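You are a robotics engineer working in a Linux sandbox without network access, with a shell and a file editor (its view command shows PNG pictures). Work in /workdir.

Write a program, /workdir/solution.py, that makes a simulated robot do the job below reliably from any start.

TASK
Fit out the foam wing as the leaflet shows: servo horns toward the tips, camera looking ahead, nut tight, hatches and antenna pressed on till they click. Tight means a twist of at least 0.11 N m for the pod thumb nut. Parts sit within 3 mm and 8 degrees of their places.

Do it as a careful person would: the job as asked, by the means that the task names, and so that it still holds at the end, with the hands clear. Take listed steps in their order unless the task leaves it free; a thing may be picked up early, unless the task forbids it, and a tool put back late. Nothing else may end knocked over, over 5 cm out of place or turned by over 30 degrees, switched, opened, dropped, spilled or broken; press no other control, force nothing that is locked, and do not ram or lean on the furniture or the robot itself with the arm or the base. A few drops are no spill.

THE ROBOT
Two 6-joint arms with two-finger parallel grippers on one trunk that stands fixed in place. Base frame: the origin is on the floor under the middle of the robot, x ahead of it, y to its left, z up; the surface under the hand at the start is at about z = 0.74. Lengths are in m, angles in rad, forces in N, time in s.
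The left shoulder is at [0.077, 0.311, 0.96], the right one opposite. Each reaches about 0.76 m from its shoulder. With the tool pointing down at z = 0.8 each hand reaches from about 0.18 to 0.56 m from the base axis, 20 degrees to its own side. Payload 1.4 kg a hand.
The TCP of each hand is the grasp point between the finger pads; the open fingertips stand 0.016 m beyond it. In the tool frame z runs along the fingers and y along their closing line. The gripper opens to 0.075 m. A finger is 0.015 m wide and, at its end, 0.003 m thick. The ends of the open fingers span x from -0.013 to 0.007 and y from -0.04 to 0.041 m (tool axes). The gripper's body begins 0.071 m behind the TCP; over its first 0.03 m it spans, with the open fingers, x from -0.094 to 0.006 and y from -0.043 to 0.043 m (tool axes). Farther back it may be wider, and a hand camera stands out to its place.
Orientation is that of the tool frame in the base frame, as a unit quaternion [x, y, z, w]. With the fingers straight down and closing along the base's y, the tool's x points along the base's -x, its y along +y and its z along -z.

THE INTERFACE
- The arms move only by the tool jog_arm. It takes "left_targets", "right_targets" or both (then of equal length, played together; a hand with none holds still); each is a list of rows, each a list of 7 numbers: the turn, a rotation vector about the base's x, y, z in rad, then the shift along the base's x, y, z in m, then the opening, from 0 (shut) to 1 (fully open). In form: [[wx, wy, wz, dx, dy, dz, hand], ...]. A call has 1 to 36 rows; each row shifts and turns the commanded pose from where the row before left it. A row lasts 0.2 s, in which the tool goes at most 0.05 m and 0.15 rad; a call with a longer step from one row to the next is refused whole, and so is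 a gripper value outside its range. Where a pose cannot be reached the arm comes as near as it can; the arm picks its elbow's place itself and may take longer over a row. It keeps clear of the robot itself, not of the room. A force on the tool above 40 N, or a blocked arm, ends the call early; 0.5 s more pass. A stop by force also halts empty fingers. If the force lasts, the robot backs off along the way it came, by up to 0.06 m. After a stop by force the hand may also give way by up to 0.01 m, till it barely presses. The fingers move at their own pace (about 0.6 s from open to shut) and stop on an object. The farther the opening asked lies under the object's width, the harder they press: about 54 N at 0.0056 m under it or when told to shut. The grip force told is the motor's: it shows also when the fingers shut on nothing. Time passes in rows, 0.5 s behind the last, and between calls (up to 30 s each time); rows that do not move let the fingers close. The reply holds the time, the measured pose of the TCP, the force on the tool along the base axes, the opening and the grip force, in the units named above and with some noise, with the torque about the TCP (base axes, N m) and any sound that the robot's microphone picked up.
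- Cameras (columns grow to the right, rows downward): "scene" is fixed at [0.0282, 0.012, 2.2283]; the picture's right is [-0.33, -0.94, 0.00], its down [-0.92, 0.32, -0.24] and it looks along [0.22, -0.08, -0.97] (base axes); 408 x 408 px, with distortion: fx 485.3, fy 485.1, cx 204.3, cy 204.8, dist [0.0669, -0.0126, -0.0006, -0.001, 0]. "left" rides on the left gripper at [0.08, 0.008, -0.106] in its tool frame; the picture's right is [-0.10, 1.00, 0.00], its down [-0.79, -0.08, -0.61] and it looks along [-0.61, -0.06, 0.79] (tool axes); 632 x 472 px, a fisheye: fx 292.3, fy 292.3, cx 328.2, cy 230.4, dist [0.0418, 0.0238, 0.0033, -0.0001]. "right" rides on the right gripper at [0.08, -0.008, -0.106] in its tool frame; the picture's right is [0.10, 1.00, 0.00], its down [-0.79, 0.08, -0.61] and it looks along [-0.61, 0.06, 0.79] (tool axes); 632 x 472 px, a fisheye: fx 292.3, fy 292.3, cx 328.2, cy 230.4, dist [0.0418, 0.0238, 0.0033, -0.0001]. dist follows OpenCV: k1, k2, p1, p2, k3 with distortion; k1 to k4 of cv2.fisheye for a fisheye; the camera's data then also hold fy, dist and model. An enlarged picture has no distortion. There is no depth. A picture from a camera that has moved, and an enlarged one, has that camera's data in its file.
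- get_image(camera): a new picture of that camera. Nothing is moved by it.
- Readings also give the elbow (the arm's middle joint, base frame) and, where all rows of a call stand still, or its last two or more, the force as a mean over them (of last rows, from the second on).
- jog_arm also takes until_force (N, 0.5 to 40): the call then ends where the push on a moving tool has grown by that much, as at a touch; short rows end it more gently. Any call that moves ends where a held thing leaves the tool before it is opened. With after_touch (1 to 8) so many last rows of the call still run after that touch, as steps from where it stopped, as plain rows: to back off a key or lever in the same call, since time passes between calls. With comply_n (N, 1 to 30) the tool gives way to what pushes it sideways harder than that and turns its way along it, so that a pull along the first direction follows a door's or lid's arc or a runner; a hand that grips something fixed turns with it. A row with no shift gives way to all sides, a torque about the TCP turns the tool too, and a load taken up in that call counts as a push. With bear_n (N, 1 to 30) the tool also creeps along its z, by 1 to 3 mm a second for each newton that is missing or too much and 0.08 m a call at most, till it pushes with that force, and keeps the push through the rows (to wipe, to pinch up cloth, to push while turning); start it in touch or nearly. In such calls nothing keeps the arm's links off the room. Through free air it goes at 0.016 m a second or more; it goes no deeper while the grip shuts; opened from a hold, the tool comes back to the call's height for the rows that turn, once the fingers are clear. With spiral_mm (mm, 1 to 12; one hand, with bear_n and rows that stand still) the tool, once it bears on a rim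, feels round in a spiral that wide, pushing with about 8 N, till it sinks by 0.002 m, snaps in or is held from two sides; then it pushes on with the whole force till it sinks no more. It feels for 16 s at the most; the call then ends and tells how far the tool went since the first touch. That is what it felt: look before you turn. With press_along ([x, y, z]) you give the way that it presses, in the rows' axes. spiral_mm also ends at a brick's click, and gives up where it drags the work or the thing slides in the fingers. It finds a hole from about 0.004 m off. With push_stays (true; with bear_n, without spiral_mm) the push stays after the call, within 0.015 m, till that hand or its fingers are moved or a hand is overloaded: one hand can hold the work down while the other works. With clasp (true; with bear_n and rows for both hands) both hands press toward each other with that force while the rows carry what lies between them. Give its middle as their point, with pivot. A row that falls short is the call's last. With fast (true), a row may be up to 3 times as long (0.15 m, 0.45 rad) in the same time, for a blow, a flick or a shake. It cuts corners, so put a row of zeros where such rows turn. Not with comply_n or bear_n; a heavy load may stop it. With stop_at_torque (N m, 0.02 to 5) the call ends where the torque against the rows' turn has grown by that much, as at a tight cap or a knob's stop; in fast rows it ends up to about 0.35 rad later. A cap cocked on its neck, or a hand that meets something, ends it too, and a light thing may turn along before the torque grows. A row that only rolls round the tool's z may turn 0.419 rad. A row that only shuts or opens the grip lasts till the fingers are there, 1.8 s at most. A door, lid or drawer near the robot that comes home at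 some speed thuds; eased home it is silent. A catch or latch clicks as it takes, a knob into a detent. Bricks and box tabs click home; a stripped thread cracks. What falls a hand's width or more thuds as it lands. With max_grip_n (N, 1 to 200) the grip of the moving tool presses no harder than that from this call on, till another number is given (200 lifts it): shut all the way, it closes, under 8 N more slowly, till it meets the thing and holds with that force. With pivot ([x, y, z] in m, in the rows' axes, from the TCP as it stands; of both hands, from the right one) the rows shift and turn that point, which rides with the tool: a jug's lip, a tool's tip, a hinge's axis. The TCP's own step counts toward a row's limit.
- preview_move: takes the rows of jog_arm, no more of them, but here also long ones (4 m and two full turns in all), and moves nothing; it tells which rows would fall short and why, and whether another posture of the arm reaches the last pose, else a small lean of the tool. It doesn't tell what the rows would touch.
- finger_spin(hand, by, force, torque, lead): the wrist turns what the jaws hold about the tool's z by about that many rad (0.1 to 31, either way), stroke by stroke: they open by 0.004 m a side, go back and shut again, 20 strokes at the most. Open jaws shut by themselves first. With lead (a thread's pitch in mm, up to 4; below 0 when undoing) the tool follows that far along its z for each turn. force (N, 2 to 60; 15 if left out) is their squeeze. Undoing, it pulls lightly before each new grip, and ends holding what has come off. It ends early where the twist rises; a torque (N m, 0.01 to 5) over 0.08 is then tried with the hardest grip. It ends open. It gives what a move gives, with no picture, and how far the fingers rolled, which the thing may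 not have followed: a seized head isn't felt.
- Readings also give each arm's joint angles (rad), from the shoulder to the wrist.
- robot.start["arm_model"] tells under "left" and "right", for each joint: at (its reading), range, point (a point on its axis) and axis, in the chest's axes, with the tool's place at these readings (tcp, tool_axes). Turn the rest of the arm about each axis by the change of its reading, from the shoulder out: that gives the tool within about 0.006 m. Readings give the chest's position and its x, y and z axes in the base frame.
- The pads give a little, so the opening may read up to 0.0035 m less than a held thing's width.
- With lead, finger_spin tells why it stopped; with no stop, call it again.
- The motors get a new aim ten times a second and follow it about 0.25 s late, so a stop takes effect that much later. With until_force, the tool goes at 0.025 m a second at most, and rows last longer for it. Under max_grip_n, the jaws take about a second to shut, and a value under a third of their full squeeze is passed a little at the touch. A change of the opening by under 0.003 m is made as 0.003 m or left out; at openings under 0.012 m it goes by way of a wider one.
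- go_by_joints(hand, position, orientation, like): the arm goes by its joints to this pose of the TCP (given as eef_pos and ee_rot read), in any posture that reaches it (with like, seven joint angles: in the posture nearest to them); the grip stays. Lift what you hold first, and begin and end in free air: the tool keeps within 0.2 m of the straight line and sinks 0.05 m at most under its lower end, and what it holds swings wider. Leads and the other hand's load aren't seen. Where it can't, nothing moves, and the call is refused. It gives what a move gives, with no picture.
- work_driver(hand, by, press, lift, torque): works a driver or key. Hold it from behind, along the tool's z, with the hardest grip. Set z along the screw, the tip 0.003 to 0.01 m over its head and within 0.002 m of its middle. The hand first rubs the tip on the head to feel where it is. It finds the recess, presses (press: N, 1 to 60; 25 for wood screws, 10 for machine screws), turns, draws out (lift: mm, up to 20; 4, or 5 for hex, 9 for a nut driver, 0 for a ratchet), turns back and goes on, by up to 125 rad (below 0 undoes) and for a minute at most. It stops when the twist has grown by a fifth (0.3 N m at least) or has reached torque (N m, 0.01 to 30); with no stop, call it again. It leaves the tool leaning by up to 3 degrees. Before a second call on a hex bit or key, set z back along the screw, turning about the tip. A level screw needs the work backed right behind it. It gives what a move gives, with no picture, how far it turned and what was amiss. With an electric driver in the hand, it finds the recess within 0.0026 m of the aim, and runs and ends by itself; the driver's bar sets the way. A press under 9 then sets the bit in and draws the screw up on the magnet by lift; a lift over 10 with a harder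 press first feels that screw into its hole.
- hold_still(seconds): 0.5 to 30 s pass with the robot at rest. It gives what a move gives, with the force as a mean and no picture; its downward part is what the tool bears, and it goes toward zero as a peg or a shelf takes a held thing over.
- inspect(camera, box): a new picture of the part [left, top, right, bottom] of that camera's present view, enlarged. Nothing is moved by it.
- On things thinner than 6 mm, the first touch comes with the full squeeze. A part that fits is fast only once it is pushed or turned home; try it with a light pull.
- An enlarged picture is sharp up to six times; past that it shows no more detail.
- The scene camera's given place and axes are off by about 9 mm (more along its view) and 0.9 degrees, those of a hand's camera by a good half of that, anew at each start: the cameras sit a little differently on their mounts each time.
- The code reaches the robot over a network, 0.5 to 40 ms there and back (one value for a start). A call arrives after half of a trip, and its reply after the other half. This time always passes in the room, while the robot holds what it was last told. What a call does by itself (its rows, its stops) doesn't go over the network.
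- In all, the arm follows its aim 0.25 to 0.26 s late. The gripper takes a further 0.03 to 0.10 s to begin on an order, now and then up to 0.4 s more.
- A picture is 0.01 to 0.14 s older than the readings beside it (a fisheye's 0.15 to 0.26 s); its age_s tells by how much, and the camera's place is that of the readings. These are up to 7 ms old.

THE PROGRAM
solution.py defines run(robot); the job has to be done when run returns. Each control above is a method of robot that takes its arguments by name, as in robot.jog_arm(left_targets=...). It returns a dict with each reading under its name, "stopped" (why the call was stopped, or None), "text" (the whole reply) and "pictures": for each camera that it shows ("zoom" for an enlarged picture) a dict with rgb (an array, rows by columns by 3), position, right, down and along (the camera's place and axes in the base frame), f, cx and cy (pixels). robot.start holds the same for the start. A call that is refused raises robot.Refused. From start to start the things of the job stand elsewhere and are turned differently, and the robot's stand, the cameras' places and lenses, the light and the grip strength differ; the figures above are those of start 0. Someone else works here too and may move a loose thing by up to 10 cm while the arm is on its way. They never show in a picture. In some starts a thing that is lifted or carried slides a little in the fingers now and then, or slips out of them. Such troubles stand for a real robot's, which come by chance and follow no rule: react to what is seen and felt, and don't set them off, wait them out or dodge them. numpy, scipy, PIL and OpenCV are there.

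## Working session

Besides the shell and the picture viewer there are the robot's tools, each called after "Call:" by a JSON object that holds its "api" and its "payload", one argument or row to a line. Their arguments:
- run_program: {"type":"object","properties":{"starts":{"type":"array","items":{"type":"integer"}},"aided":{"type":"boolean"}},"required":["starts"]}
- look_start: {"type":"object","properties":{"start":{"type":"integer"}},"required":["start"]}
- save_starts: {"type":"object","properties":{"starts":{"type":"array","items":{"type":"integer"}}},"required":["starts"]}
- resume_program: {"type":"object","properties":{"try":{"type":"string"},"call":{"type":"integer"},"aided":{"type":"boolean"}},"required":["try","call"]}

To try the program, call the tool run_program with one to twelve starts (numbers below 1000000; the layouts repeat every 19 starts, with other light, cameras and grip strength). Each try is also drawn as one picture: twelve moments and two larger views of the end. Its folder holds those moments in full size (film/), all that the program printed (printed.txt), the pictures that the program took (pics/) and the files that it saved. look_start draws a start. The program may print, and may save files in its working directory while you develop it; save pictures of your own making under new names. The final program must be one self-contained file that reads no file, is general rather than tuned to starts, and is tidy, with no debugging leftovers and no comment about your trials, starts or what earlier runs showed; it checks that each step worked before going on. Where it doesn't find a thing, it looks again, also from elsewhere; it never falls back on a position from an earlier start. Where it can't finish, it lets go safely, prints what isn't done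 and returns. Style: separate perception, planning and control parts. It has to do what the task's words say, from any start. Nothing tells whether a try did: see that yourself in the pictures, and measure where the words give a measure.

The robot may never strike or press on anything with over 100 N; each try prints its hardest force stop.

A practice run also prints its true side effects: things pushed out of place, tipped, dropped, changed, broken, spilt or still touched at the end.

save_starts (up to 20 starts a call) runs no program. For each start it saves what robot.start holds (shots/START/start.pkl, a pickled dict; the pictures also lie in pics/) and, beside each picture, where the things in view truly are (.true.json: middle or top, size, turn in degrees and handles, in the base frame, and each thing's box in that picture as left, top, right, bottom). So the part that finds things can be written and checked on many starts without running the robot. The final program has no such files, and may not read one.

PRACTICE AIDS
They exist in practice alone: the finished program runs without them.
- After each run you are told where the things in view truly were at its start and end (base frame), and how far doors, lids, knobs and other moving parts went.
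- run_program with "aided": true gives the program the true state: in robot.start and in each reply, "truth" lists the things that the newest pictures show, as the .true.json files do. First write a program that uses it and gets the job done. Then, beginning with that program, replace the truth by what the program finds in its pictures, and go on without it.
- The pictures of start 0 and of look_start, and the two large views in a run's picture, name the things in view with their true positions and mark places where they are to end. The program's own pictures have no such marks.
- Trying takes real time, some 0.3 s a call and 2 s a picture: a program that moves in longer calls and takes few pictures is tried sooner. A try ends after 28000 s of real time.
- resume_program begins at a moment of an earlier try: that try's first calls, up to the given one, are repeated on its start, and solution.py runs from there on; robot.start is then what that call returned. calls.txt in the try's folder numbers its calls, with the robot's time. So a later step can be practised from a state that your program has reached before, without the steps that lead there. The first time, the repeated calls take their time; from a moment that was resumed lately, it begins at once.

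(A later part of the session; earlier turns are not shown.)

```bash
cd /workdir; cat src/k_job.py
```

```text
# ======================================================================================
# Control: the job
# ======================================================================================


SNAP_FORCES = (27, 31, 34)      # N
TIGHT = 0.15                    # N m
PITCH = 0.7                     # of the nut's thread
NEARLY_DOWN, SEATED = 1.0, 2.2  # the nut's height under which it is turned slowly, and under which a stop is its seat
UPRIGHT = 10 * DEG
LIGHT_TOUCH = 2.5               # N


def focus_on(kind, frame, border=12):
    return apply(frame, kind.shape.middle), kind.shape.extent + border


class Job:
    def __init__(self, rig):
        self.rig, self.arms, self.scene, self.planner = rig, rig.arms, rig.scene, rig.planner
        self.done = []      # the seats on which the work is over

    # ---- finding things

    def survey(self):
        """Calibrates both hands and finds the wing, the leaflet, the trays and the parts."""
        self.arms["right"].park()
        for arm in self.arms.values():
            arm.other.park()
            self.calibrate(arm)
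            self.survey_tray(arm)

    def calibrate(self, arm):
        scene, calibration, hand = self.scene, self.rig.calibration, arm.hand
        for y, swing in ((60, 10), (20, 10), (160, -10), (160, 35)):
            arm.travel(shift(290, SIDE[hand] * y, 960) @ turn(Z, -SIDE[hand] * swing * DEG) @ DOWNWARD)
            shots = arm.shoot((apply(arm.tool, (-10, 0, 0)), 55))
            calibration.mounts[hand], support = fit_mount([Picture(shot) for shot in shots], scene.nominal_mounts[hand], round(arm.width))
            view = scene.observe(hand, shots, arm.width, [])
            if support > 0.5 and (scene.wing_seen or scene.find_anew(view, "wing")):
                scene.balance[hand] = foam_balance(view, scene.wing)
                if scene.leaflet is None:
                    scene.leaflet, _ = search_leaflet(view, scene.wing)
                return
        raise Trouble(f"the {hand} camera does not find the wing")

    def survey_tray(self, arm):
        scene, name, used = self.scene, TRAYS[arm.hand].name, []
        centre = apply(scene.wing, (0, SIDE[arm.hand] * 340, 0))
        for _ in range(3):
            view = arm.look_at(centre, 310, [(centre + 75 * way * X, 110) for way in (-1, 1)], used)
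            if view is None:
                raise Trouble(f"there is no place to look at the {name} from")
            used.append(unit(centre - view.camera[:3, 3]))
            if name in self.rig.calibration.known or scene.find_anew(view, name, SIDE[arm.hand]):
                centre = self.rig.calibration.place(name)[:3, 3]
                parts = [part for part in scene.parts if part.kind.tray == arm.hand]
                scene.search(view, parts, centre)
                if all(part.score > LIKELY for part in parts):
                    return
        if name not in self.rig.calibration.known:
            raise Trouble(f"the {name} is not to be found")

    def look_around(self, point, distance, radius, used, ways=DOWN):
        """A new view of a point, by the hand that has it best in reach."""
        arm = min(self.arms.values(), key=lambda arm: np.linalg.norm(point - self.rig.calibration.kinematics[arm.hand].base))
        arm.other.park()
        view = arm.look_at(point, distance, [(point, radius)], used, ways)
        if view is None:
            raise Trouble("there is no place to look from")
        used.append(unit(point - view.camera[:3, 3]))
        return view

    def find(self, part):
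        """Looks for a part: near where it was last, then over its tray, then over the whole table."""
        if part.missed > 1:
            raise Trouble(f"the {part.name} is gone")
        scene, tray = self.scene, self.rig.calibration.place(TRAYS[part.kind.tray].name)[:3, 3]
        places = [(np.r_[part.lost_at[:2], TABLE], 230)] * 2 if part.lost_at is not None else []
        places += [(tray, 290)] * 2 + [(apply(scene.wing, (x, y, 0)), 300) for x in (-40, 130) for y in (130, -130, 380, -380)]
        used = []
        for number, (point, distance) in enumerate(places):
            used = used if number and np.allclose(point, places[number - 1][0]) else []
            scene.search(self.look_around(point, distance, 0.45 * distance, used), [part], point)
            if part.score > (SURE if number < 2 else LIKELY):
                return
        if not part.lies:
            part.missed += 1
            raise Trouble(f"the {part.name} is not to be found")

    def find_lettering(self, part):
        """Looks at a part from other sides until it is known which way up it lies."""
        used = [-Z]
        for _ in range(4):
            if not part.oriented:
                point, radius = focus_on(part.kind, self.scene.where(part))
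                self.scene.locate(self.look_around(point, 170, radius, used), part)
        part.oriented = True

    def find_wing(self):
        used = []
        for _ in range(3):
            view = self.look_around(self.scene.wing[:3, 3], 340, 150, used)
            if self.scene.wing_seen or self.scene.find_anew(view, "wing"):
                return
        raise Trouble("the wing is not to be found")

    # ---- taking a part

    def choose(self, seat):
        """The part for a seat and its next carry."""
        parts = [part for part in self.scene.parts if part.name == seat.kind and part.seat not in self.done]
        for part in parts:
            if not any(other.lies for other in parts):
                self.find(part)
        plans = []
        for part in sorted((part for part in parts if part.lies), key=lambda part: part.seat is None):
            if all(carry.cost > 2 for carry, _ in plans):
                plans.append((self.planner.plan(part, seat), part))
        carry, part = min(plans, key=lambda pair: pair[0].cost)
        return part, carry

    def nudge(self, part):
        """Draws a part that cannot be taken where it lies to a better place, under the shut fingertips."""
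        scene, before = self.scene, self.scene.where(part)
        plan = None if part.seat else self.planner.nudge(part)
        if plan is None:
            scene.lose(part, before[:3, 3])
            raise Trouble(f"there is no way to take the {part.name}")
        arm, (tool, way) = self.arms[plan[0]], plan[1:]
        arm.other.park()
        arm.opening = 0
        arm.travel(shift(0, 0, 35) @ tool)
        if scene.locate(arm.look(focus_on(part.kind, before, 20)), part) and gap(scene.where(part), before)[0] < 12:
            self.touch_down(arm, scene.where(part) @ inv(before) @ tool)
            arm.move(shift(0, 0, -9) @ arm.tool, stride=5)
            arm.move(shift(*way - 8 * Z) @ arm.tool, stride=8)
            arm.rise(50)
        arm.set_opening(FULL_OPENING)
        scene.lose(part, before[:3, 3] + way)

    def approach(self, part, hold):
        """Looks at a part from close by.  Gives the hold as it is to be, or None if it needs a new plan."""
        arm, scene = self.arms[hold.hand], self.scene
        arm.other.park()
        arm.opening = hold.opening + 8 * (part.name == "fin" and hold.frame[2, 2] > 0.9)
        arm.travel(shift(*35 * way_out(hold.tool)) @ hold.tool @ shift(0, 0, -20))
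        view = arm.look(focus_on(part.kind, hold.frame, 20))
        if not (scene.check_seat(view, part) if part.seat else scene.locate(view, part)):
            scene.lose(part, hold.frame[:3, 3])
            scene.search(view, [part], part.lost_at)
            if not part.lies:
                return None
            scene.read_lettering(view, part)
        if part.name == "fin":
            scene.right(part)
        scene.review(view, part)
        if not part.oriented:
            self.find_lettering(part)
            return None
        return self.planner.still_fits(part, hold)

    def reach_around(self, arm, tool, name):
        """Lowers the open fingers around a thing."""
        for height, stride in ((16, 20), (6, 6), (0, 4)):
            arm.move(shift(*height * way_out(tool)) @ tool, stride=stride)
        arm.settle(tool, 1.2, 3)
        if gap(arm.tool, tool)[0] > (4 if arm.force[2] > LIGHT_TOUCH else 6):
            raise Trouble(f"the fingers did not get around the {name}")

    def take(self, part, hold):
        arm = self.arms[hold.hand]
        self.reach_around(arm, hold.tool, part.name)
        arm.set_opening(0)
        if not -4 < arm.width - hold.width < 2:
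            part.score = 0.0
            raise Trouble(f"the fingers did not close on the {part.name}")
        planned = inv(hold.symmetry @ hold.grasp)
        part.taken_from = None if part.seat or part.name == "fin" else hold.frame
        part.bearer = hold.hand
        part.frame = part.gripped = slipped(planned, slip_between(planned, inv(arm.tool) @ hold.frame))
        seat, part.seat, part.score, arm.grip_width = part.seat, None, 0.75, hold.width
        part.clicked, part.in_doubt, part.blank = False, False, []
        if seat:
            self.draw_out(arm, part, seat, hold)
        arm.rise(45)

    def draw_out(self, arm, part, seat, hold):
        """Lifts a part out of its seat, or leaves it there if the wing comes along."""
        tool, calibration = arm.tool, self.rig.calibration
        before, height = (calibration.state.copy(), calibration.covariance.copy()), (inv(self.scene.wing) @ tool)[2, 3]
        arm.rise(seat.rim + 14)
        self.look_at_load(arm, part)
        if not self.scene.wing_seen or (inv(self.scene.wing) @ arm.tool)[2, 3] - height < 0.4 * (arm.tool - tool)[2, 3]:
            calibration.state, calibration.covariance = before
            calibration.loosen("wing", 6, 3)
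            arm.move(shift(0, 0, 2) @ tool, stride=5)
            self.let_go(arm, part, hold)
            part.bearer, part.frame, part.seat = "wing", seat.frame @ nearest_symmetry(part.kind, seat.frame, part.frame), seat
            raise Trouble(f"the {part.name} sticks in the wing")

    # ---- leaving a part

    def look_at_load(self, arm, part):
        return arm.look(focus_on(part.kind, arm.tool @ part.frame))

    def let_go(self, arm, part, hold):
        self.scene.lay(part, hold.frame @ hold.symmetry)
        arm.set_opening(self.planner.widest(part, hold))
        if arm.width > arm.opening + 1.5:       # the fingertips have caught on something wider
            arm.set_opening(arm.width + 6)
        arm.rise(45, way_out(arm.tool))

    def set_down(self, part, frame=None):
        """Sets a held part down on the table, in the given pose if it can be."""
        arm = self.arms[part.bearer]
        arm.other.park()
        hold = None if frame is None else self.planner.leaving(part, arm.grip_width, frame, self.planner.obstacles())[1]
        for _ in range(3):
            hold = hold or self.planner.put_aside(part, arm.grip_width)
            if hold is None:
                raise Trouble(f"there is no way to set the {part.name} down")
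            arm.travel(shift(0, 0, 30) @ hold.tool)
            self.look_at_load(arm, part)
            if part.in_doubt:
                self.watch_from_side(arm, part)
            if hold := self.planner.leaving(part, arm.grip_width, hold.frame, self.planner.obstacles())[1]:
                arm.move(shift(0, 0, 10) @ hold.tool, stride=10)
                arm.move(shift(0, 0, 2) @ hold.tool, stride=4)
                arm.move(shift(0, 0, max(-1.5, (arm.tool - hold.tool)[2, 3] - 4.5)) @ hold.tool, stride=2)
                self.let_go(arm, part, hold)
                return
        raise Trouble(f"the {part.name} keeps slipping")

    def hold_for(self, part, seat):
        arm = self.arms[part.bearer]
        _, hold = self.planner.leaving(part, arm.grip_width, self.scene.wing @ seat.frame, self.planner.obstacles(), seat)
        if hold is None:
            raise Trouble(f"the {part.name} cannot be put in as it is held")
        return hold

    def misfit(self, arm, part, seat):
        return misfit(part.kind, seat, inv(self.scene.wing) @ arm.tool @ part.frame)

    def steer(self, arm, part, seat, aim, lean=(0, 0, 0), rows=2):
        """Moves a held part toward a point (x, y, z) off its seat, leaning by a rotation vector."""
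        at = self.misfit(arm, part, seat)
        righting = (lean - at[3:]) * (np.abs(lean - at[3:]) * part.kind.shape.extent > 0.25) * (1, 1, part.kind.turns < 8)
        foot = apply(self.scene.wing @ shift(*at[:3]) @ seat.frame, (0, 0, 0))
        goal = leaned(foot, self.scene.wing, np.r_[aim - at[:3], righting]) @ arm.tool
        arm.move(goal, stride=max(gap(goal, arm.tool)[0] / (rows - 0.1), 0.1))
        return self.misfit(arm, part, seat)

    def sink(self, arm, part, seat, aim, lean=(0, 0, 0), stride=4):
        """Lowers a held part in short steps, until it is at a point or rests lightly on something."""
        at, lag, free = self.misfit(arm, part, seat), 0, min(arm.force[2], 1)
        while at[2] > aim[2] + 0.5 and lag < 7 and arm.force[2] - free < LIGHT_TOUCH:
            height = max(aim[2] - 1, at[2] - stride)
            at = self.steer(arm, part, seat, np.r_[aim[:2], height], lean)
            lag += at[2] - height
        return at

    def line_up(self, arm, part, seat, aims, lean):
        """Brings a held part to the mouth of its seat."""
        for number, aim in enumerate(aims):
            self.steer(arm, part, seat, aim, lean, 3 if number else 4)
            if number == 0 or number == 1 and seat.fit not in ("pocket", "slot"):
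                self.look_at_load(arm, part)

    def feel_for(self, arm, part, seat, aim, lean, across):
        """Lowers a held part to a point in its seat.  Where it lands on the rim, it is drawn to and
        fro there; tells whether it has sunk in."""
        at = self.sink(arm, part, seat, aim, lean, 3)
        side = -1 if at[:2] @ across > 0 else 1
        for offset in side * np.array([2, 3, 0, -2.5, -4, 0, 4]):
            if at[2] < aim[2] + 2.2:
                break
            bearing = np.clip(1.5 - arm.force[2], -1, 1.5)
            at = self.steer(arm, part, seat, np.r_[aim[:2] + offset * across, at[2] - bearing], lean, 4)
        return at[2] < aim[2] + 2.2

    def push_to_walls(self, arm, part, seat, way, height, lean):
        """Pushes a part that has dipped into its seat against the walls that the signs in `way` name."""
        at = self.misfit(arm, part, seat)
        for _ in range(3):
            aside = np.where(way, way * np.maximum(at[:2] * way, 2), at[:2])
            at = self.steer(arm, part, seat, np.r_[aside, height], lean, 4)
            if np.all(at[:2] * way >= 0.6 * np.abs(way)):
                break
        return at[:2] + 0.5 * way

    def lower_in(self, arm, part, seat, aside, short, lean=(0, 0, 0)):
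        """Lowers a held part from the mouth of its seat as far as the fingers can follow; tells whether it is caught."""
        depth, limit = max(short - 3, 0), max(seat.caught - 1.5, short - 0.5)
        at = self.steer(arm, part, seat, np.r_[aside, max(seat.rim - 3, depth - 1)], lean, 4)
< truncated lines 296-355 >
...eturn self.slot_in(arm, part, seat, corner, lean, hold.short)
        aside = self.push_to_walls(arm, part, seat, corner, aims[-1][2] - 0.5, lean) if seat.fit == "pocket" else np.zeros(2)
        return self.lower_in(arm, part, seat, aside, hold.short)

    def insert(self, part, seat):
        """Brings a held part into its seat until it is caught there, and lets it go."""
        arm = self.arms[part.bearer]
        for attempt, corner in enumerate(np.array([(1, 1), (-1, -1), (1, 1), (1, -1), (-1, 1)])):
            seen = self.hover(arm, part, seat)
            if not seen:
                self.find_wing()
                self.hover(arm, part, seat)
            if not seen or part.in_doubt or part.kind.slender or attempt == 2:
                self.watch_from_side(arm, part)
            hold = self.hold_for(part, seat)
            caught = self.enter(arm, part, seat, hold, self.planner.corner_for(hold, seat, corner), attempt > 1)
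            self.rig.calibration.loosen("wing", 1.8, 0.5)
            if caught:
                self.let_go(arm, part, hold)
                part.bearer, part.frame, part.seat, part.askew = "wing", seat.frame @ hold.symmetry, seat, False
                return
            self.draw_out(arm, part, seat, hold)
        raise Trouble(f"the {part.name} does not go in")

    def watch_from_side(self, arm, part):
        """Has the other hand's camera measure how a part is held."""
        tool, used = arm.tool, []
        point, radius = focus_on(part.kind, tool @ part.frame)
        across = tool[:3, 1] * np.sign(tool[:3, 1] @ (point - self.rig.calibration.kinematics[arm.other.hand].base))
        for _ in range(2):
            view = arm.other.look_at(point, 280, [(point, radius)], used, [unit(across - 0.6 * Z)])
            if view is None or self.scene.wing_seen and self.scene.watch_load(view, part, arm.tool):
                break
            used.append(unit(point - view.camera[:3, 3]))
        arm.other.park()

    # ---- making sure of a part in its seat

    def examine(self, part, aslant=False):
        """Measures how a part lies in its seat: from where a hand is, or else aslant, which tells heights better."""
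        scene, used = self.scene, []
        point, radius = focus_on(part.kind, scene.where(part))
        arm = min(self.arms.values(), key=lambda arm: np.linalg.norm(arm.tool[:3, 3] - point))
        if np.linalg.norm(arm.tool[:3, 3] - point) < 130 and not aslant and not part.kind.thin:
            view = arm.look((point, radius))
            if scene.wing_seen and scene.check_seat(view, part):
                return
        if not any(scene.check_seat(view, part) for view in self.views_aslant(part)):
            scene.lose(part, point)
            raise Trouble(f"the {part.name} is not in its place")

    def views_aslant(self, part):
        """Slanting views, one after another, of a part in its seat; of a thin part, views across it."""
        scene, used = self.scene, []
        point, radius = focus_on(part.kind, scene.where(part))
        sides = slot_axes(part.seat)[1:] if part.kind.thin else np.eye(2)
        ways = [unit(scene.wing[:3, :2] @ side - 1.1 * Z) for side in np.vstack([sides, -sides])]
        for _ in range(3):
            view = self.look_around(point, 200, radius, used, ways)
            if scene.wing_seen or scene.find_anew(view, "wing"):
                yield view

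    def reach_for(self, part, point):
        """Brings the shut fingertips of a hand to a point on or beside a part in its seat; gives that arm."""
        hand, tool = self.planner.touch(apply(self.scene.where(part), point))
        if hand is None:
            raise Trouble(f"there is no way to touch the {part.name}")
        arm = self.arms[hand]
        arm.other.park()
        arm.opening = 0
        arm.travel(shift(0, 0, 25) @ tool)
        before = self.scene.wing
        arm.look(focus_on(part.kind, self.scene.where(part)))
        self.touch_down(arm, self.scene.wing @ inv(before) @ tool)
        return arm

    def press(self, part, force):
        """Presses on a part in its seat, where it stands out the most."""
        arm = self.reach_for(part, part.kind.knobs[standing_out(part, part.kind.knobs).argmax()])
        part.clicked |= arm.press_down(force)
        self.rig.calibration.loosen("wing", 1.5, 0.4)
        arm.rise(45)
        arm.set_opening(45)

    def touch_down(self, arm, tool):
        for height in (8, 3, -1):
            arm.move(shift(0, 0, height) @ tool, stride=5)

    def sink_spar(self, part, seat):
        """Checks the spar, and pushes an end that rests on the foam along until it drops; tells whether it is home."""
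        for _ in range(3):
            part.frame = seat.frame
            ends = next((ends for view in self.views_aslant(part) if (ends := self.scene.raised_ends(view, seat)) is not None), None)
            if ends == []:
                return True
            if ends is None or len(ends) == 2:
                break
            arm = self.reach_for(part, (0, ends[0] * (part.kind.shape.high[1] + 18), 16))
            arm.move(shift(*-18 * ends[0] * self.scene.wing[:3, 1]) @ arm.tool, stride=3)
            self.rig.calibration.loosen("wing", 3, 1)
            arm.rise(45)
        self.examine(part)
        part.askew = bool(ends) or not sits_well(part)
        return not part.askew

    def secure(self, part, seat):
        """Checks a part that has been let go, and presses it if need be; tells whether it is home."""
        for attempt in range(3):
            self.examine(part)
            if not (sits_well(part) or part.clicked or part.kind.thin):
                self.examine(part, aslant=True)
            if part.clicked or sits_well(part) and not seat.clicks:
                return True
            if attempt == 2 or np.linalg.norm(misfit(part.kind, seat, part.frame)[:2]) > 2.5:
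                break
            self.press(part, SNAP_FORCES[attempt + 1] if seat.clicks else 5)
        part.askew = not sits_well(part)
        return not part.askew

    # ---- the nut

    def steady_wing(self, arm, stroke):
        """Brings a hand's fingers around a fin's socket, clear of the other hand's stroke."""
        kinematics = self.rig.calibration.kinematics[arm.other.hand]
        middle = stroke[len(stroke) // 4:len(stroke) - len(stroke) // 4:4]
        tool = self.planner.steadying(arm.hand, sum((arm_obstacles(kinematics, other, NUT_OPENING) for other in middle), []))
        if tool is None:
            raise Trouble("there is no way to hold the wing")
        arm.opening, before = SOCKET_OPENING, self.scene.wing
        arm.travel(shift(0, 0, 35) @ tool)
        arm.look()
        self.reach_around(arm, self.scene.wing @ inv(before) @ tool, "wing")

    def nut_height(self, arm, part):
        self.rig.calibration.loosen("wing", 2, 1)
        view = arm.look(focus_on(part.kind, self.scene.where(part), 16))
        if not (self.scene.wing_seen and self.scene.check_seat(view, part)):
            raise Trouble("the nut does not show on the stud")
        return misfit(part.kind, part.seat, part.frame)[2]

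    def tighten(self, part, seat):
        """Runs the nut down the stud until it is tight, while the other hand holds the wing.  The nut's
        height is measured between bouts of strokes, with the foam let go."""
        self.examine(part)
        height = misfit(part.kind, seat, part.frame)[2]
        hand = max(HANDS, key=lambda hand: min(len(self.planner.stroke(hand, height)), 32) - (hand == "left"))
        arm = self.arms[hand]
        arm.other.park()
        arm.opening = NUT_OPENING
        stroke = self.planner.stroke(hand, height)
        arm.travel(shift(0, 0, 20) @ stroke[len(stroke) // 2])
        self.steady_wing(arm.other, stroke)
        arm.move(*shift(0, 0, 10) @ self.planner.stroke(hand, height, arm.other.as_obstacles())[:len(stroke) // 2][::-1])
        heights, stops = [self.nut_height(arm, part)], 0
        while len(heights) < 10 and not (stops == 2 and heights[-1] < SEATED):
            arm.other.set_opening(0)
            if arm.other.width < 6:
                raise Trouble("the fingers did not close on the wing")
            stalled = len(heights) > 1 and heights[-2] - heights[-1] < 0.2 and heights[-1] > SEATED
            near = heights[-1] < NEARLY_DOWN or stops and heights[-1] < SEATED
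            stops = self.run_down(arm, part, heights[-1], near, stalled)
            arm.other.set_opening(SOCKET_OPENING)
            heights.append(self.nut_height(arm, part))
        arm.rise(45)
        arm.other.rise(45)
        return stops == 2 and heights[-1] < SEATED

    def run_down(self, arm, part, height, near, stalled):
        """A bout of strokes on the nut, slow ones if it is nearly down; tells how many in a row were
        stopped by its twist."""
        stops = 0
        for number in range(7):
            stroke = self.planner.stroke(arm.hand, height, arm.other.as_obstacles())
            arm.move(stroke[0], stride=4)
            arm.set_opening(0)
            if abs(arm.width - part.kind.shape.high[0] * 2) > 3.5:
                raise Trouble("the fingers did not close on the nut")
            stroke = arm.rolls(1)[:8 if stops else len(stroke)]
            if near:
                stopped = arm.move(*stroke, swing=0.05, stop_at_torque=TIGHT)
            else:
                stopped = arm.move(*stroke, stop_at_torque=2 * TIGHT, **{"bear_n": 3} if stalled else {"swing": 0.25, "fast": True})
            stops = stops + 1 if "torque" in (stopped or "") else 0
            height -= PITCH * len(stroke) * ROLL_STEP / (2 * np.pi)
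            arm.set_opening(NUT_OPENING)
            arm.move(*shift(0, 0, 8) @ arm.rolls(-1), swing=0.35, stride=8, fast=True)
            if stops == 2 or stalled and number or not near and (stops or height < NEARLY_DOWN):
                break
        return stops

    # ---- bringing things within reach

    def slide(self, name, goal):
        """Slides the wing or a tray to a pose, if a hand can."""
        if goal is None or not (hold := self.planner.sliding(name, goal)):
            return
        arm, calibration = self.arms[hold.hand], self.rig.calibration
        arm.other.park()
        arm.opening = FULL_OPENING if name == "wing" else hold.opening + 4
        arm.travel(shift(0, 0, 45) @ hold.tool)
        self.look_over(arm, name)
        self.reach_around(arm, calibration.place(name) @ hold.grasp, name)
        opening = arm.opening
        arm.set_opening(0)
        held = inv(arm.tool) @ calibration.place(name)
        arm.move(goal @ inv(held), stride=10, swing=0.04)
        calibration.put(name, arm.tool @ held)
        arm.set_opening(opening)
        arm.rise(45)
        self.look_over(arm, name)

    def look_over(self, arm, name):
        view = arm.look()
        if name == "wing" and not (self.scene.wing_seen or self.scene.find_anew(view, "wing")):
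            self.find_wing()
            raise Trouble("the wing is not where it was thought to be")

    def arrange(self):
        for tray in TRAYS.values():
            self.slide(tray.name, self.planner.tray_goal(tray.name))

    # ---- the order of work

    @contextlib.contextmanager
    def trying(self, hold):
        """Has the planner shun a hold if it leads to trouble."""
        try:
            yield
        except Slip:
            raise
        except Trouble:
            self.planner.shunned.append(hold)
            raise

    def carry(self, seat):
        """Takes the part for a seat one carry further."""
        part, carry = self.choose(seat)
        if not carry.take:
            return self.nudge(part)
        with self.trying(carry.take):
            if not (hold := self.approach(part, carry.take)):
                return None
            self.take(part, hold)
        with self.trying(carry.leave):
            return self.insert(part, carry.seat) if carry.seat else self.set_down(part, carry.leave.frame)

    def advance(self, seat):
        """Takes the work on a seat one step further; tells whether the seat is finished."""
        part = self.scene.occupant(seat)
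        if part is None or part.askew:
            self.slide("wing", self.planner.wing_goal())
            self.carry(seat)
            part = self.scene.occupant(seat)
        if part is None or part.askew:
            return False
        return bool({"nut": self.tighten, "spar": self.sink_spar}.get(part.name, self.secure)(part, seat))

    def recover(self):
        """Frees both hands and lifts them clear."""
        for arm in self.arms.values():
            if not self.scene.load(arm.hand) and arm.opening < arm.width - 1.5:
                arm.set_opening(arm.width + 8)
        for arm in self.arms.values():
            if self.planner.hemmed_in(arm.hand, arm.tool, arm.width):
                arm.rise(50)
        for hand in HANDS:
            if (part := self.scene.load(hand)) and (socket := self.planner.socket_for(part, self.arms[hand].grip_width)):
                with self.trying(self.hold_for(part, socket)):
                    self.insert(part, socket)
            elif part:
                self.set_down(part)

    def abandon_loads(self):
        """Lowers whatever is still held until it touches, and lets it go."""
        for arm in self.arms.values():
            if part := self.scene.load(arm.hand):
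                self.scene.lose(part, arm.tool[:3, 3])
                arm.move(shift(0, 0, TABLE - arm.tool[2, 3]) @ arm.tool, stride=8, until_force=6)
                arm.set_opening(arm.width + 10)
                arm.rise(60)

    def withdraw(self):
        for arm in self.arms.values():
            arm.park()

    def persist(self, step, tries):
        """Takes a step again and again until it is through; it gives False while there is more to do."""
        for _ in range(tries):
            try:
                self.recover()
                if step() is not False:
                    return True
            except (Trouble, ArithmeticError, ValueError, LookupError, TypeError) as trouble:
                self.note(trouble)
        return False

    def fit(self, seat):
        """Works on a seat; tells whether it is finished."""
        finished = self.persist(lambda: self.advance(seat), 10)
        self.done.append(seat)
        self.planner.shunned.clear()
        return finished

    def note(self, text):
        print(text)


def run(robot):
    job, undone = Job(Rig(robot)), list(SEATS)
    if job.persist(job.survey, 3):
        job.persist(job.arrange, 1)
        for seat in SEATS:
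            if job.fit(seat):
                undone.remove(seat)
            elif job.scene.occupant(seat) is None:
                break
    if not job.persist(job.withdraw, 3):
        with contextlib.suppress(Trouble):
            job.abandon_loads()
            job.withdraw()
    print("Not done: " + ", ".join(seat.name for seat in undone) if undone else "The wing is fitted out.")
```

```bash
cd /workdir; cat src/e_search.py; cat lib/devrun.py lib/rp.py dev_sol.sh
```

```text
# ======================================================================================
# Perception: searching a view for the wing, the trays and the parts
# ======================================================================================


@dataclass
class View:
    """The pictures that one hand's camera took from one place."""
    pictures: list
    camera: np.ndarray          # the camera's pose in the base frame, as well as it is known
    blockers: list              # the hand and its load, as (shape, pose in the camera's frame, margin)
    hand: str = None
    read: np.ndarray = None     # the tool's pose as the arm read it

    def behind(self, things):
        """The same view, less what these (shape, pose) cover."""
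        extra = [(shape, inv(self.camera) @ frame, 0) for shape, frame in things]
        return View(self.pictures, self.camera, self.blockers + extra, self.hand, self.read)

    def colours(self, points, blur=0.7):
        """The colours at points of the base frame, and whether these are in sight."""
        local = apply(inv(self.camera), points).reshape(-1, points.shape[-2], 3)
        colours, shown = np.zeros(local.shape, np.float32), np.zeros(local.shape[:2], bool)
        for picture in sorted(self.pictures, key=lambda picture: picture.focal[0]):
            holds = picture.holds(local, 1)
            colours[holds] = picture.sample(local, blur)[holds]
            shown |= holds
        return colours.reshape(points.shape), (shown & self.unblocked(local)).reshape(points.shape[:-1])

    def free(self):
        """A map over the directions of sight: 1 where the blockers leave the view free."""
        mask = np.ones((640, 640), np.uint8)
        for shape, frame, _ in self.blockers:
            for solid in shape.solids:
                ends = solid.corners[solid.edges[:, :2]]
                points = np.vstack([ends[:, 0] + t * (ends[:, 1] - ends[:, 0]) for t in (0, 0.3, 0.7, 1)])
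                cv2.fillConvexPoly(mask, cv2.convexHull(sight_map(apply(frame, points)).round().astype(np.int32)), 0)
        return cv2.erode(mask, None)

    def unblocked(self, local):
        return cv2.remap(self.free, sight_map(local), None, cv2.INTER_NEAREST) > 0

    def fit(self, shape, frame, covariance, reaches, blockers=(), prior=None):
        """Like fit_shape, with all poses in the base frame."""
        back = inv(self.camera)
        blockers = self.blockers + [(other, back @ place, margin) for other, place, margin in blockers]
        fit = fit_shape(self.pictures, shape, back @ frame, covariance, reaches, blockers,
                        None if prior is None else back @ prior)
        fit.frame = self.camera @ fit.frame
        return fit


def sight_map(points):
    rays = unit(points)
    return (320 + 420 * rays[..., :2] / (1 + rays[..., 2:])).astype(np.float32)


WORK_AREA = (40, 860, -800, 800)
CELL = 5.0


def table_grid(height, cell):
    """Points on a level plane over the work area; rows run along x and columns along y."""
    x, y = np.meshgrid(np.arange(*WORK_AREA[:2], cell), np.arange(*WORK_AREA[2:], cell), indexing="ij")
    return np.stack([x, y, np.full_like(x, height)], -1)


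def top_view(view, height, cell=CELL):
    colours, shown = view.colours(table_grid(height, cell), 1.0)
    return colour_features(colours), shown


def best_placement(evidence, patterns, headings):
    """Slides and turns patterns over maps of evidence; gives the best pose on the table and its score."""
    size, best = len(patterns[0]), (np.eye(4), -1.0)
    for angle in headings:
        spin = cv2.getRotationMatrix2D((size // 2, size // 2), np.degrees(angle), 1)
        score = sum(cv2.filter2D(layer.astype(np.float32), -1, cv2.warpAffine(pattern, spin, (size, size)),
                                 borderType=cv2.BORDER_CONSTANT) for layer, pattern in zip(evidence, patterns))
        row, column = np.unravel_index(score.argmax(), score.shape)
        if score[row, column] > best[1]:
            best = shift(WORK_AREA[0] + row * CELL, WORK_AREA[2] + column * CELL, TABLE) @ turn(Z, angle), score[row, column]
    return best


def pattern_grid(radius):
    steps = np.arange(-int(radius / CELL), int(radius / CELL) + 1) * CELL
    return np.meshgrid(steps, steps, indexing="ij")


def balanced(inside, outside):
    return (inside / inside.sum() - outside / outside.sum()).astype(np.float32)


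def search_wing(view):
    """A rough pose of the wing from its foam and its orange stripes, with a score up to 1."""
    x, y = pattern_grid(270)
    span = np.abs(y)
    body = (span < 220) & (x > leading_edge(span)) & (x < trailing_edge(span)) | (span < 22) & (np.abs(x) < 140)
    orange = body & (span > 52) & ((x > hinge_line(span)) | (np.abs(span - 173) < 13))
    around = cv2.dilate(body.astype(np.uint8), None, iterations=4) > body
    features, shown = top_view(view, TABLE + 14)
    evidence = [colour_match(features, colour) * shown for colour in ("foam", "orange")]
    patterns = [balanced(body & ~orange, around) / 2, balanced(orange, (body | around) & ~orange) / 2]
    return best_placement(evidence, patterns, np.arange(-180, 180, 7.5) * DEG)


def search_tray(view, wing, side):
    """A rough pose of a tray on one side of the wing from its outline, with a score up to 1."""
    x, y = pattern_grid(200)
    inset = np.minimum(TRAY.high[0] - np.abs(x), TRAY.high[1] - np.abs(y))
    features, shown = top_view(view, TABLE + RIM)
    shown &= side * apply(inv(wing), table_grid(TABLE, CELL))[..., 1] > 0
    evidence = (colour_match(features, "tray") - colour_match(features, "table")) * shown
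    pattern = balanced((inset > 0) & (inset < 20), (inset < 0) & (inset > -20)) / 2
    return best_placement([evidence], [pattern], np.arange(-90, 90, 5) * DEG)


def search_leaflet(view, wing):
    """The pose of the leaflet's foot, which is looked for behind the wing, with a score up to 1."""
    x, y = pattern_grid(260)
    card, before = (x > 0) & (x < 30) & (np.abs(y) < 200), (x < 0) & (x > -30) & (np.abs(y) < 230)
    beside = (x > 0) & (x < 30) & (np.abs(np.abs(y) - 240) < 15)
    features, shown = top_view(view, TABLE)
    behind = apply(inv(wing), table_grid(TABLE, CELL))[..., 0] > 150
    evidence = (1 - 2 * colour_match(features, "table")) * shown * behind
    return best_placement([evidence], [balanced(card, before | beside) / 2], heading(wing) + np.arange(-30, 31, 3) * DEG)


def table_outline(top):
    """A mask over a top view: the hull of the table top that shows in it."""
    features, shown = top
    bare = cv2.morphologyEx(((colour_match(features, "table") > 0.7) & shown).astype(np.uint8), cv2.MORPH_OPEN, np.ones((9, 9)))
    if bare.any():
        cv2.fillConvexPoly(bare, cv2.convexHull(cv2.findNonZero(bare)), 1)
    return bare > 0


def colour_spots(top, cell, kind, favour, count):
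    """Places (x, y) in a top view that have about as much of a kind's colour as that part would show.
    `favour` is a map of where the part is to be expected."""
    features, shown = top
    match = (colour_match(features, kind.colour) * shown).astype(np.float32)
    radius = max(0.3 * kind.spot_size[1], 3) / cell
    strength = cv2.GaussianBlur(match, (0, 0), radius) - cv2.GaussianBlur(match, (0, 0), 3 * radius)
    if kind.spot_size[2] > 5 * kind.spot_size[1]:
        strength = cv2.GaussianBlur(np.maximum(strength, 0), (0, 0), kind.spot_size[2] / 5 / cell) * 8
    peaks = np.argwhere((strength > 0.04) & (strength >= cv2.dilate(strength, None, iterations=int(2 * radius) + 1)))
    peaks = peaks[np.argsort(-(strength * favour)[tuple(peaks.T)])[:count]]
    return peaks * cell + (WORK_AREA[0], WORK_AREA[2])


class Patch:
    """A small picture around a line of sight, in which a part's silhouette is tried in many poses."""

    def __init__(self, view, kind, point, slack):
        self.kind, self.eye = kind, view.camera[:3, 3]
        radius = np.linalg.norm(kind.shape.corners - kind.spot, axis=1).max()
        self.cell = min(kind.shape.extent / 14, 2.5)
        self.half, self.slack = int(1.12 * radius / self.cell) + 3, int(slack / self.cell) + 1
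        self.across = unit(np.cross(point - self.eye, view.camera[:3, 1]))
        self.upward = unit(np.cross(point - self.eye, self.across))
        steps = np.arange(-self.half - self.slack, self.half + self.slack + 1) * self.cell
        self.points = point + steps[:, None, None] * self.upward + steps[:, None] * self.across
        colours, shown = view.colours(self.points, 1.0)
        features = colour_features(colours)
        self.colours = np.array([solid.colour for solid in kind.shape.solids] + [""])
        self.matches = {colour: (colour_match(features, colour) * shown).astype(np.float32) for colour in self.colours[:-1]}
        self.rays = unit(self.points[self.slack:-self.slack, self.slack:-self.slack] - self.eye)

    def scores(self, frame):
        """For each shift of the silhouette, how well the colours in it fit and those around it do not."""
        back = inv(frame)
        rays = self.rays.reshape(-1, 3) @ back[:3, :3].T
        painted = self.colours[self.kind.shape.paint(apply(back, self.eye), rays)].reshape(self.rays.shape[:2])
        inside = (painted != "").astype(np.uint8)
        near = cv2.dilate(inside, None)
        total, weights = 0, 1e-6
        for colour, match in self.matches.items():
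            mine = (painted == colour).astype(np.uint8)
            around = cv2.dilate(mine, None, iterations=3) > np.where(inside, cv2.dilate(mine, None), near)
            if mine.sum() > 2 and around.any():
                weight = math.sqrt(mine.sum())
                total = total + weight * cv2.matchTemplate(match, balanced(mine, around), cv2.TM_CCORR)
                weights += weight
        return total / weights + np.zeros((2 * self.slack + 1,) * 2)

    def best_shift(self, frame):
        """The best score, and the pose slid along the table to where it is reached."""
        scores = self.scores(frame)
        row, column = np.unravel_index(scores.argmax(), scores.shape)
        centre = apply(frame, self.kind.spot)
        ray = centre + self.cell * ((row - self.slack) * self.upward + (column - self.slack) * self.across) - self.eye
        return scores[row, column], shift(*(self.eye + ray * (centre[2] - self.eye[2]) / ray[2] - centre)) @ frame


def colour_score(view, kind, frame):
    return Patch(view, kind, apply(frame, kind.spot), 0).scores(frame).max()


def poses_near(view, kind, point, floor, down, slack):
    """Poses of a part near a line of sight with `down` pointing down, best first, each with its colour score."""
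    eye, height = view.camera[:3, 3], apply(kind.resting(down, 0, 0, 0, floor), kind.spot)[2]
    spot = eye + (point - eye) * (height - eye[2]) / (point[2] - eye[2])
    patch = Patch(view, kind, spot, slack)
    period = 2 * np.pi / (kind.turns if abs(down[2]) > 0.99 else 1)
    angles = np.linspace(0, period, math.ceil(period * patch.half / 4.5), endpoint=False)
    tried = [patch.best_shift(kind.resting(down, angle, *spot[:2], floor)) for angle in angles]
    peaks = [this for number, this in enumerate(tried)
             if this[0] >= max(tried[number - 1][0], tried[(number + 1) % len(tried)][0])]
    return sorted(peaks, key=lambda entry: -entry[0])


def resting_doubt(kind, frame, slide, spin, lift, lean):
    """The covariance of a lying part's pose: in mm and degrees along the table, then off it."""
    carry = adjoint(inv(frame) @ shift(*apply(frame, kind.centre)))
    return carry @ spread((slide, slide, lift), (lean, lean, spin)) @ carry.T


def levelled(kind, frame):
    """A lying part's pose without the leans that are too slight to be told from none."""
    up, half = frame[2, :3].copy(), (kind.shape.high - kind.shape.low) / 2
    up[np.abs(up) < np.maximum(0.05, np.minimum(1 / np.maximum(half, half[np.abs(up).argmax()]), 0.2))] = 0
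    return frame @ shift(*kind.shape.middle) @ turn(np.cross(unit(up), frame[2, :3])) @ shift(*-kind.shape.middle)


def grounded(kind, frame, floor, eye, within=3):
    """The pose of a part, slid along the line of sight onto the floor unless it is well over that."""
    excess, sight = apply(frame, kind.shape.corners)[:, 2].min() - floor, frame[:3, 3] - eye
    return shift(*-excess * sight / sight[2]) @ frame if excess < within else frame


def settle_on_edges(view, kind, frame, blockers=()):
    """Fits a part near a resting pose, letting it lean only where the edges ask for that.
    Gives how likely it is that the part is there, from 0 to 1, and its pose."""
    reach = np.clip(np.linalg.norm(view.camera[:3, 3] - frame[:3, 3]) / 300, 0.6, 1.2) * np.array([4, 2, 1.2])
    fit = view.fit(kind.shape, frame, resting_doubt(kind, frame, 4, 8, 1.5, 1), reach, blockers)
    if 0.25 < fit.support < 0.72:
        leaning = view.fit(kind.shape, fit.frame, resting_doubt(kind, fit.frame, 4, 8, 4, 10), np.r_[reach[0], reach], blockers)
        fit = leaning if leaning.support > fit.support + 0.07 else fit
    return max(colour_score(view, kind, fit.frame), 0) ** 0.5 * fit.support, levelled(kind, fit.frame)


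CERTAIN, SURE, LIKELY = 0.66, 0.56, 0.42      # scores of a part that has been seen
PRINT = 0.12                                    # the least contrast of lettering


def identify(view, kind, point, floor, slack, thorough=False):
    """The likeliest pose of a part near a line of sight, as settle_on_edges gives it."""
    best = (0.0, None)
    for down in kind.rests:
        for colour, frame in poses_near(view, kind, point, floor, down, slack)[:2]:
            edge_on = kind.thin and kind.turns == 1 and abs(unit(view.camera[:3, 3] - point) @ frame[:3, 1]) < 0.2
            if colour > 0.25 and not edge_on:
                score, frame = settle_on_edges(view, kind, frame)
                best = max(best, (score * (1 if down[2] < -0.99 else 0.88), frame), key=lambda entry: entry[0])
        if best[0] > (0.85 if thorough else SURE):
            break
    return best


def lettering_contrast(view, kind, frame):
    """How strongly print shows where a part in this pose has its lettering, or None if that is out of sight."""
    a, b = kind.lettering
    x, y = np.meshgrid(np.arange(-a, a, 0.4), np.arange(-b, b, 0.4))
    points = apply(frame, np.stack([x, y, np.full_like(x, kind.shape.high[2])], -1))
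    colours, shown = view.colours(points)
    if unit(view.camera[:3, 3] - points.mean((0, 1))) @ frame[:3, 2] < 0.3 or shown.mean() < 0.7:
        return None
    brightness = np.log(colours + 10)
    detail = np.abs(brightness - cv2.GaussianBlur(brightness, (0, 0), 4)).max(-1)
    return float(np.percentile(detail[shown], 75))
"""development wrapper: logging, annotated pictures, checkpoints"""
import core, re, os, traceback, glob, resource
from cal import *
from core import Rig, Arm, Job
T0=time.time(); ST=dict(calls=0,t=0,n=0,rig=None,verbose=True)
def log(*a):
    with open('log.txt','a') as f: print(f"[{ST['calls']} {ST['t']:.0f}s]",*a,file=f)
def guarded(fn):
    def run(robot):
        try: fn(robot)
        except Exception: log(traceback.format_exc()); print('CRASH',traceback.format_exc()[-300:])
    return run
def f6(s): return '('+' '.join(f'{x:.1f}' for x in s[:3])+' | '+' '.join(f'{x/DEG:.1f}' for x in s[3:])+')'
def f3(s): return '('+' '.join(f'{x:.1f}' for x in s)+')'
def wrap_method(cls,name):
    def deco(fn):
        orig=getattr(cls,name); setattr(cls,name,lambda self,*a,**k:fn(orig,self,*a,**k))
    return deco
@wrap_method(Rig,'call')
def _(orig,rig,control,**k):
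    if time.time()-T0>ST.get('cap',3600): raise SystemError('time cap')
    ST['calls']+=1; r=orig(rig,control,**k)
    if 't' in r: ST['t']=r['t']
    if 'truth' in r: ST['truth']=r['truth']
    if control not in('get_image','inspect'):
        h=k.get('hand') or ('left' if 'left_targets' in k else 'right'); a=rig.arms[h]; rows=np.array(k.get(h+'_targets',[[0]*7]))
        extra=[l for l in r['text'].split('\n') if not l.startswith(('left_','right_','t:','chest','truth')) and 'joints allow' not in l]
        log(h[0].upper(),control[:6] if control!='jog_arm' else f'{len(rows)}r',f3(rows[:,3:6].sum(0)*1000),'->',f3(a.tool[:3,3]),'F',f3(a.force),f'w{a.width:.1f}','Tz %.2f'%r[h+'_wrist_torque'][2] if 'stop_at_torque' in k else '',rel(h),{x:y for x,y in k.items() if 'targets' not in x} or '',re.sub(r'stops so far.*? N','',' '.join(extra))[:400])
    return r
def snapshot(view,scene,tag='',extra=[]):
    items=[(WING,scene.wing)]*('wing' in scene.calibration.known)+[(TRAY,f) for _,f in scene.trays()]+scene.lying()+extra
    items=[(s,inv(view.camera)@f) for s,f in items]; p=scene.load(view.hand); ims=[]
    for pic in view.pictures:
        im=draw(pic,items,1,view.blockers)
        own=[(b[0],b[1]) for b in view.blockers]
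        im=draw(pic,own[:1],1,view.blockers[1:],im=im); im=draw(pic,own[1:],1,view.blockers[:1],im=im)
        ims.append(np.pad(im,((0,632-im.shape[0]),(0,632-im.shape[1]),(0,0))) if im.shape[0]<632 else im[:632,:632])
    os.makedirs('an',exist_ok=True); cv2.imwrite(f"an/{ST['calls']:04d}{tag}.jpg",np.hstack(ims)[...,::-1],[cv2.IMWRITE_JPEG_QUALITY,88])
@wrap_method(Scene,'observe')
def _(orig,scene,hand,shots,opening,others):
    p=scene.load(hand); before=p and p.frame; C=scene.calibration; read=camera_pose(shots[-1])@inv(scene.nominal_mounts[hand]); rel0=inv(scene.wing)@C.tool(hand,read)
    os.makedirs('obs',exist_ok=True); pickle.dump((scene,hand,[{k:v for k,v in s.items() if k!='rgb'}|{'rgb':cv2.imencode('.jpg',s['rgb'][...,::-1],[1,97])[1]} for s in shots],opening,others),open(f"obs/{ST['calls']:04d}.pkl",'wb'))
    v=orig(scene,hand,shots,opening,others); rel1=inv(scene.wing)@C.tool(hand,read); ST['view']=v
    log('look',hand[0].upper(),'wing' if scene.wing_seen else 'NO WING',f6(np.r_[rel1[:3,3]-rel0[:3,3],rotvec(rel1@inv(rel0))]),*(['load %.2f'%p.score,f6(as_step(p.frame@inv(before))),rel(hand),true_rel(p.name,ST['seat'].frame[:3,3]) if rel(hand) else ''] if p else []))
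    snapshot(v,scene); return v
@wrap_method(Scene,'locate')
def _(orig,scene,view,part,*a,**k):
    b=scene.where(part); t=time.time(); ok=orig(scene,view,part,*a,**k); log('locate %.1fs'%(time.time()-t),part.name,ok,'%.2f'%part.score,f6(as_step(inv(b)@scene.where(part))),'up %.2f'%scene.where(part)[2,2],'oriented',part.oriented)
    snapshot(view,scene); return ok
_lc=core.lettering_contrast
def lc(view,kind,frame):
    c=_lc(view,kind,frame)
    if c is not None: log('lettering',kind.colour,'up %.1f'%frame[2,2],'%.3f'%c)
    return c
core.lettering_contrast=lc
@wrap_method(Scene,'check_seat')
def _(orig,scene,view,part):
    r=orig(scene,view,part); log('SEAT',part.seat.name,r,'out %.1f'%standing_out(part,part.kind.shape.corners).max(),'%.2f'%part.score,f6(misfit(part.kind,part.seat,part.frame)),true_rel(part.name,part.seat.frame[:3,3])); snapshot(view,scene); return r
@wrap_method(Scene,'watch_load')
def _(orig,scene,view,part,tool):
    b=part.frame; r=orig(scene,view,part,tool); log('watch',r,f6(as_step(inv(PADS)@part.frame@inv(b)@PADS))); snapshot(view,scene,extra=[(part.kind.shape,tool@part.frame)]); return r
@wrap_method(Scene,'search')
def _(orig,scene,view,parts,*a,**k):
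    t=time.time(); orig(scene,view,parts,*a,**k); log('search %.0fs'%(time.time()-t),' '.join(f"{p.name[:5]}:{p.score:.2f}"+('*' if p.bearer and p.frame[2,2]<0.95 else '') for p in parts)); snapshot(view,scene)
def tl(h): return '%s tilt %.0f head %.0f open %.0f short %.1f'%(h.hand,np.arccos(min(-h.tool[2,2],1))/DEG,heading(h.tool@inv(DOWNWARD))/DEG,h.opening,h.short)
@wrap_method(Planner,'plan')
def _(orig,pl,part,seat,*a,**k):
    t=time.time(); c=orig(pl,part,seat,*a,**k)
    log('plan %.1fs'%(time.time()-t),seat.name,c.seat.name if c.seat else 'table','%.1f'%c.cost,*([tl(c.take),'>',tl(c.leave),'tip',f3(apply(c.take.grasp,(0,0,TIP))),'w',c.take.width] if c.take else [])); return c
Job.note=lambda job,e:log("NOTE",e,*([] if isinstance(e,Trouble) else ["Error",traceback.format_exc()]))
def rel(h):
    job=ST.get('job'); p=job and job.scene.load(h)
    if not p or not ST.get('seat'): return ''
    m=min((job.misfit(job.arms[h],p,s) for s in SEATS if s.kind==p.name),key=lambda m:np.linalg.norm(m[:3]))
    return 'rel '+f6(m) if np.linalg.norm(m[:2])<30 else ''
def checkpoint(job,tag):
    rig=job.rig; robot,rig.robot=rig.robot,None; reply=rig.reply; rig.reply={k:v for k,v in reply.items() if k!='pictures'}
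    os.makedirs('cp',exist_ok=True); pickle.dump(job,open(f"cp/{ST['calls']:04d}_{tag.replace(' ','_')}.pkl",'wb')); rig.robot=robot
    log('=====',tag,'real %.0fs cpu %.0fs mem %d'%(time.time()-T0,time.process_time(),resource.getrusage(0).ru_maxrss/1024))
@wrap_method(Job,'fit')
def _(orig,job,seat,*a,**k):
    checkpoint(job,seat.name); ST['seat']=seat; ST['job']=job; return orig(job,seat,*a,**k)
def resume(robot,path):
    job=pickle.load(open(path,'rb')); job.rig.robot=robot; ST['calls']=int(os.path.basename(path)[:4])
    if 'left_eef_pos' in robot.start: job.rig.reply=robot.start
    for p in job.scene.parts:
        if p.seat: p.seat=seat(p.seat.name)
    job.done=[seat(s.name) for s in job.done]; ST['job']=job
    return job
def seat(name): return next(s for s in SEATS if s.name==name)
def true_rel(kind,near=None):
    T=ST.get('truth')
    if not T: return ''
    w=next((t for t in T if t['name']=='foam wing'),None) or ST.get('wing_truth')
    if not w: return 'no wing'
    ST['wing_truth']=w; W=shift(w['centre'][0]*1000,w['centre'][1]*1000,740)@turn(Z,(w['yaw']+90)*DEG)
    c=[t for t in T if NAMES.get(t['name'])==kind]
    if not c: return 'not in truth'
    t=min(c,key=lambda t:np.linalg.norm(apply(inv(W),np.array(t['centre'])*1000)-(near if near is not None else 0)))
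    return 'TRUE %s yaw %.0f tilt %.0f z %s'%(f3(apply(inv(W),np.array(t['centre'])*1000)+(2,0,0)),wrap(t['yaw']-w['yaw'],360),t['tilt'],[round(z*1000-740) for z in t['foot_top_z']])
@wrap_method(Job,'hover')
def _(orig,job,arm,part,seat):
    r=orig(job,arm,part,seat)
    if seat.fit in('thread','clips','post','slot'): checkpoint(job,'over '+seat.name)
    return r
@wrap_method(Job,'run_down')
def _(orig,job,arm,part,height,*a):
    checkpoint(job,'nut %.1f'%height)
    r=orig(job,arm,part,height,*a); log('run_down',r); return r
"""offline replay of an observation"""
from cal import *
import core
def load_obs(run,call):
    a,b=run.split('_'); scene,hand,shots,opening,others=pickle.load(open(f'/workdir/runs/{a}_start{b}/obs/{call:04d}.pkl','rb'))
    for s in shots: s['rgb']=np.ascontiguousarray(cv2.imdecode(s['rgb'],1)[...,::-1])
    for p in scene.parts:
        if p.seat: p.seat=next(s for s in SEATS if s.name==p.seat.name)
    return scene,hand,shots,opening,others
def replay(run,call):
    scene,*rest=load_obs(run,call); return scene,scene.observe(*rest)
def part(scene,name): return next(p for p in scene.parts if p.name==name)
def f6(s): return '('+' '.join(f'{x:.1f}' for x in s[:3])+' | '+' '.join(f'{x/DEG:.1f}' for x in s[3:])+')'
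#!/bin/bash
# dev_sol.sh 'python slice/expr of SEATS' cap
cat > /workdir/solution.py <<EOT
import sys,os; sys.path[:0]=['/workdir/lib','/workdir']; os.environ['OMP_NUM_THREADS']=os.environ['OPENBLAS_NUM_THREADS']='1'
from devrun import *
START=int(os.getcwd().split('start')[-1])
@guarded
def run(robot):
    ST['cap']=${2:-3600}; job=Job(Rig(robot)); ST['job']=job; job.persist(job.survey,3); job.persist(job.arrange,1)
    bad=[s.name for s in $1 if not job.fit(s)]
    checkpoint(job,'end'); job.persist(job.withdraw,3)
    print('NOT DONE',bad)
EOT
```

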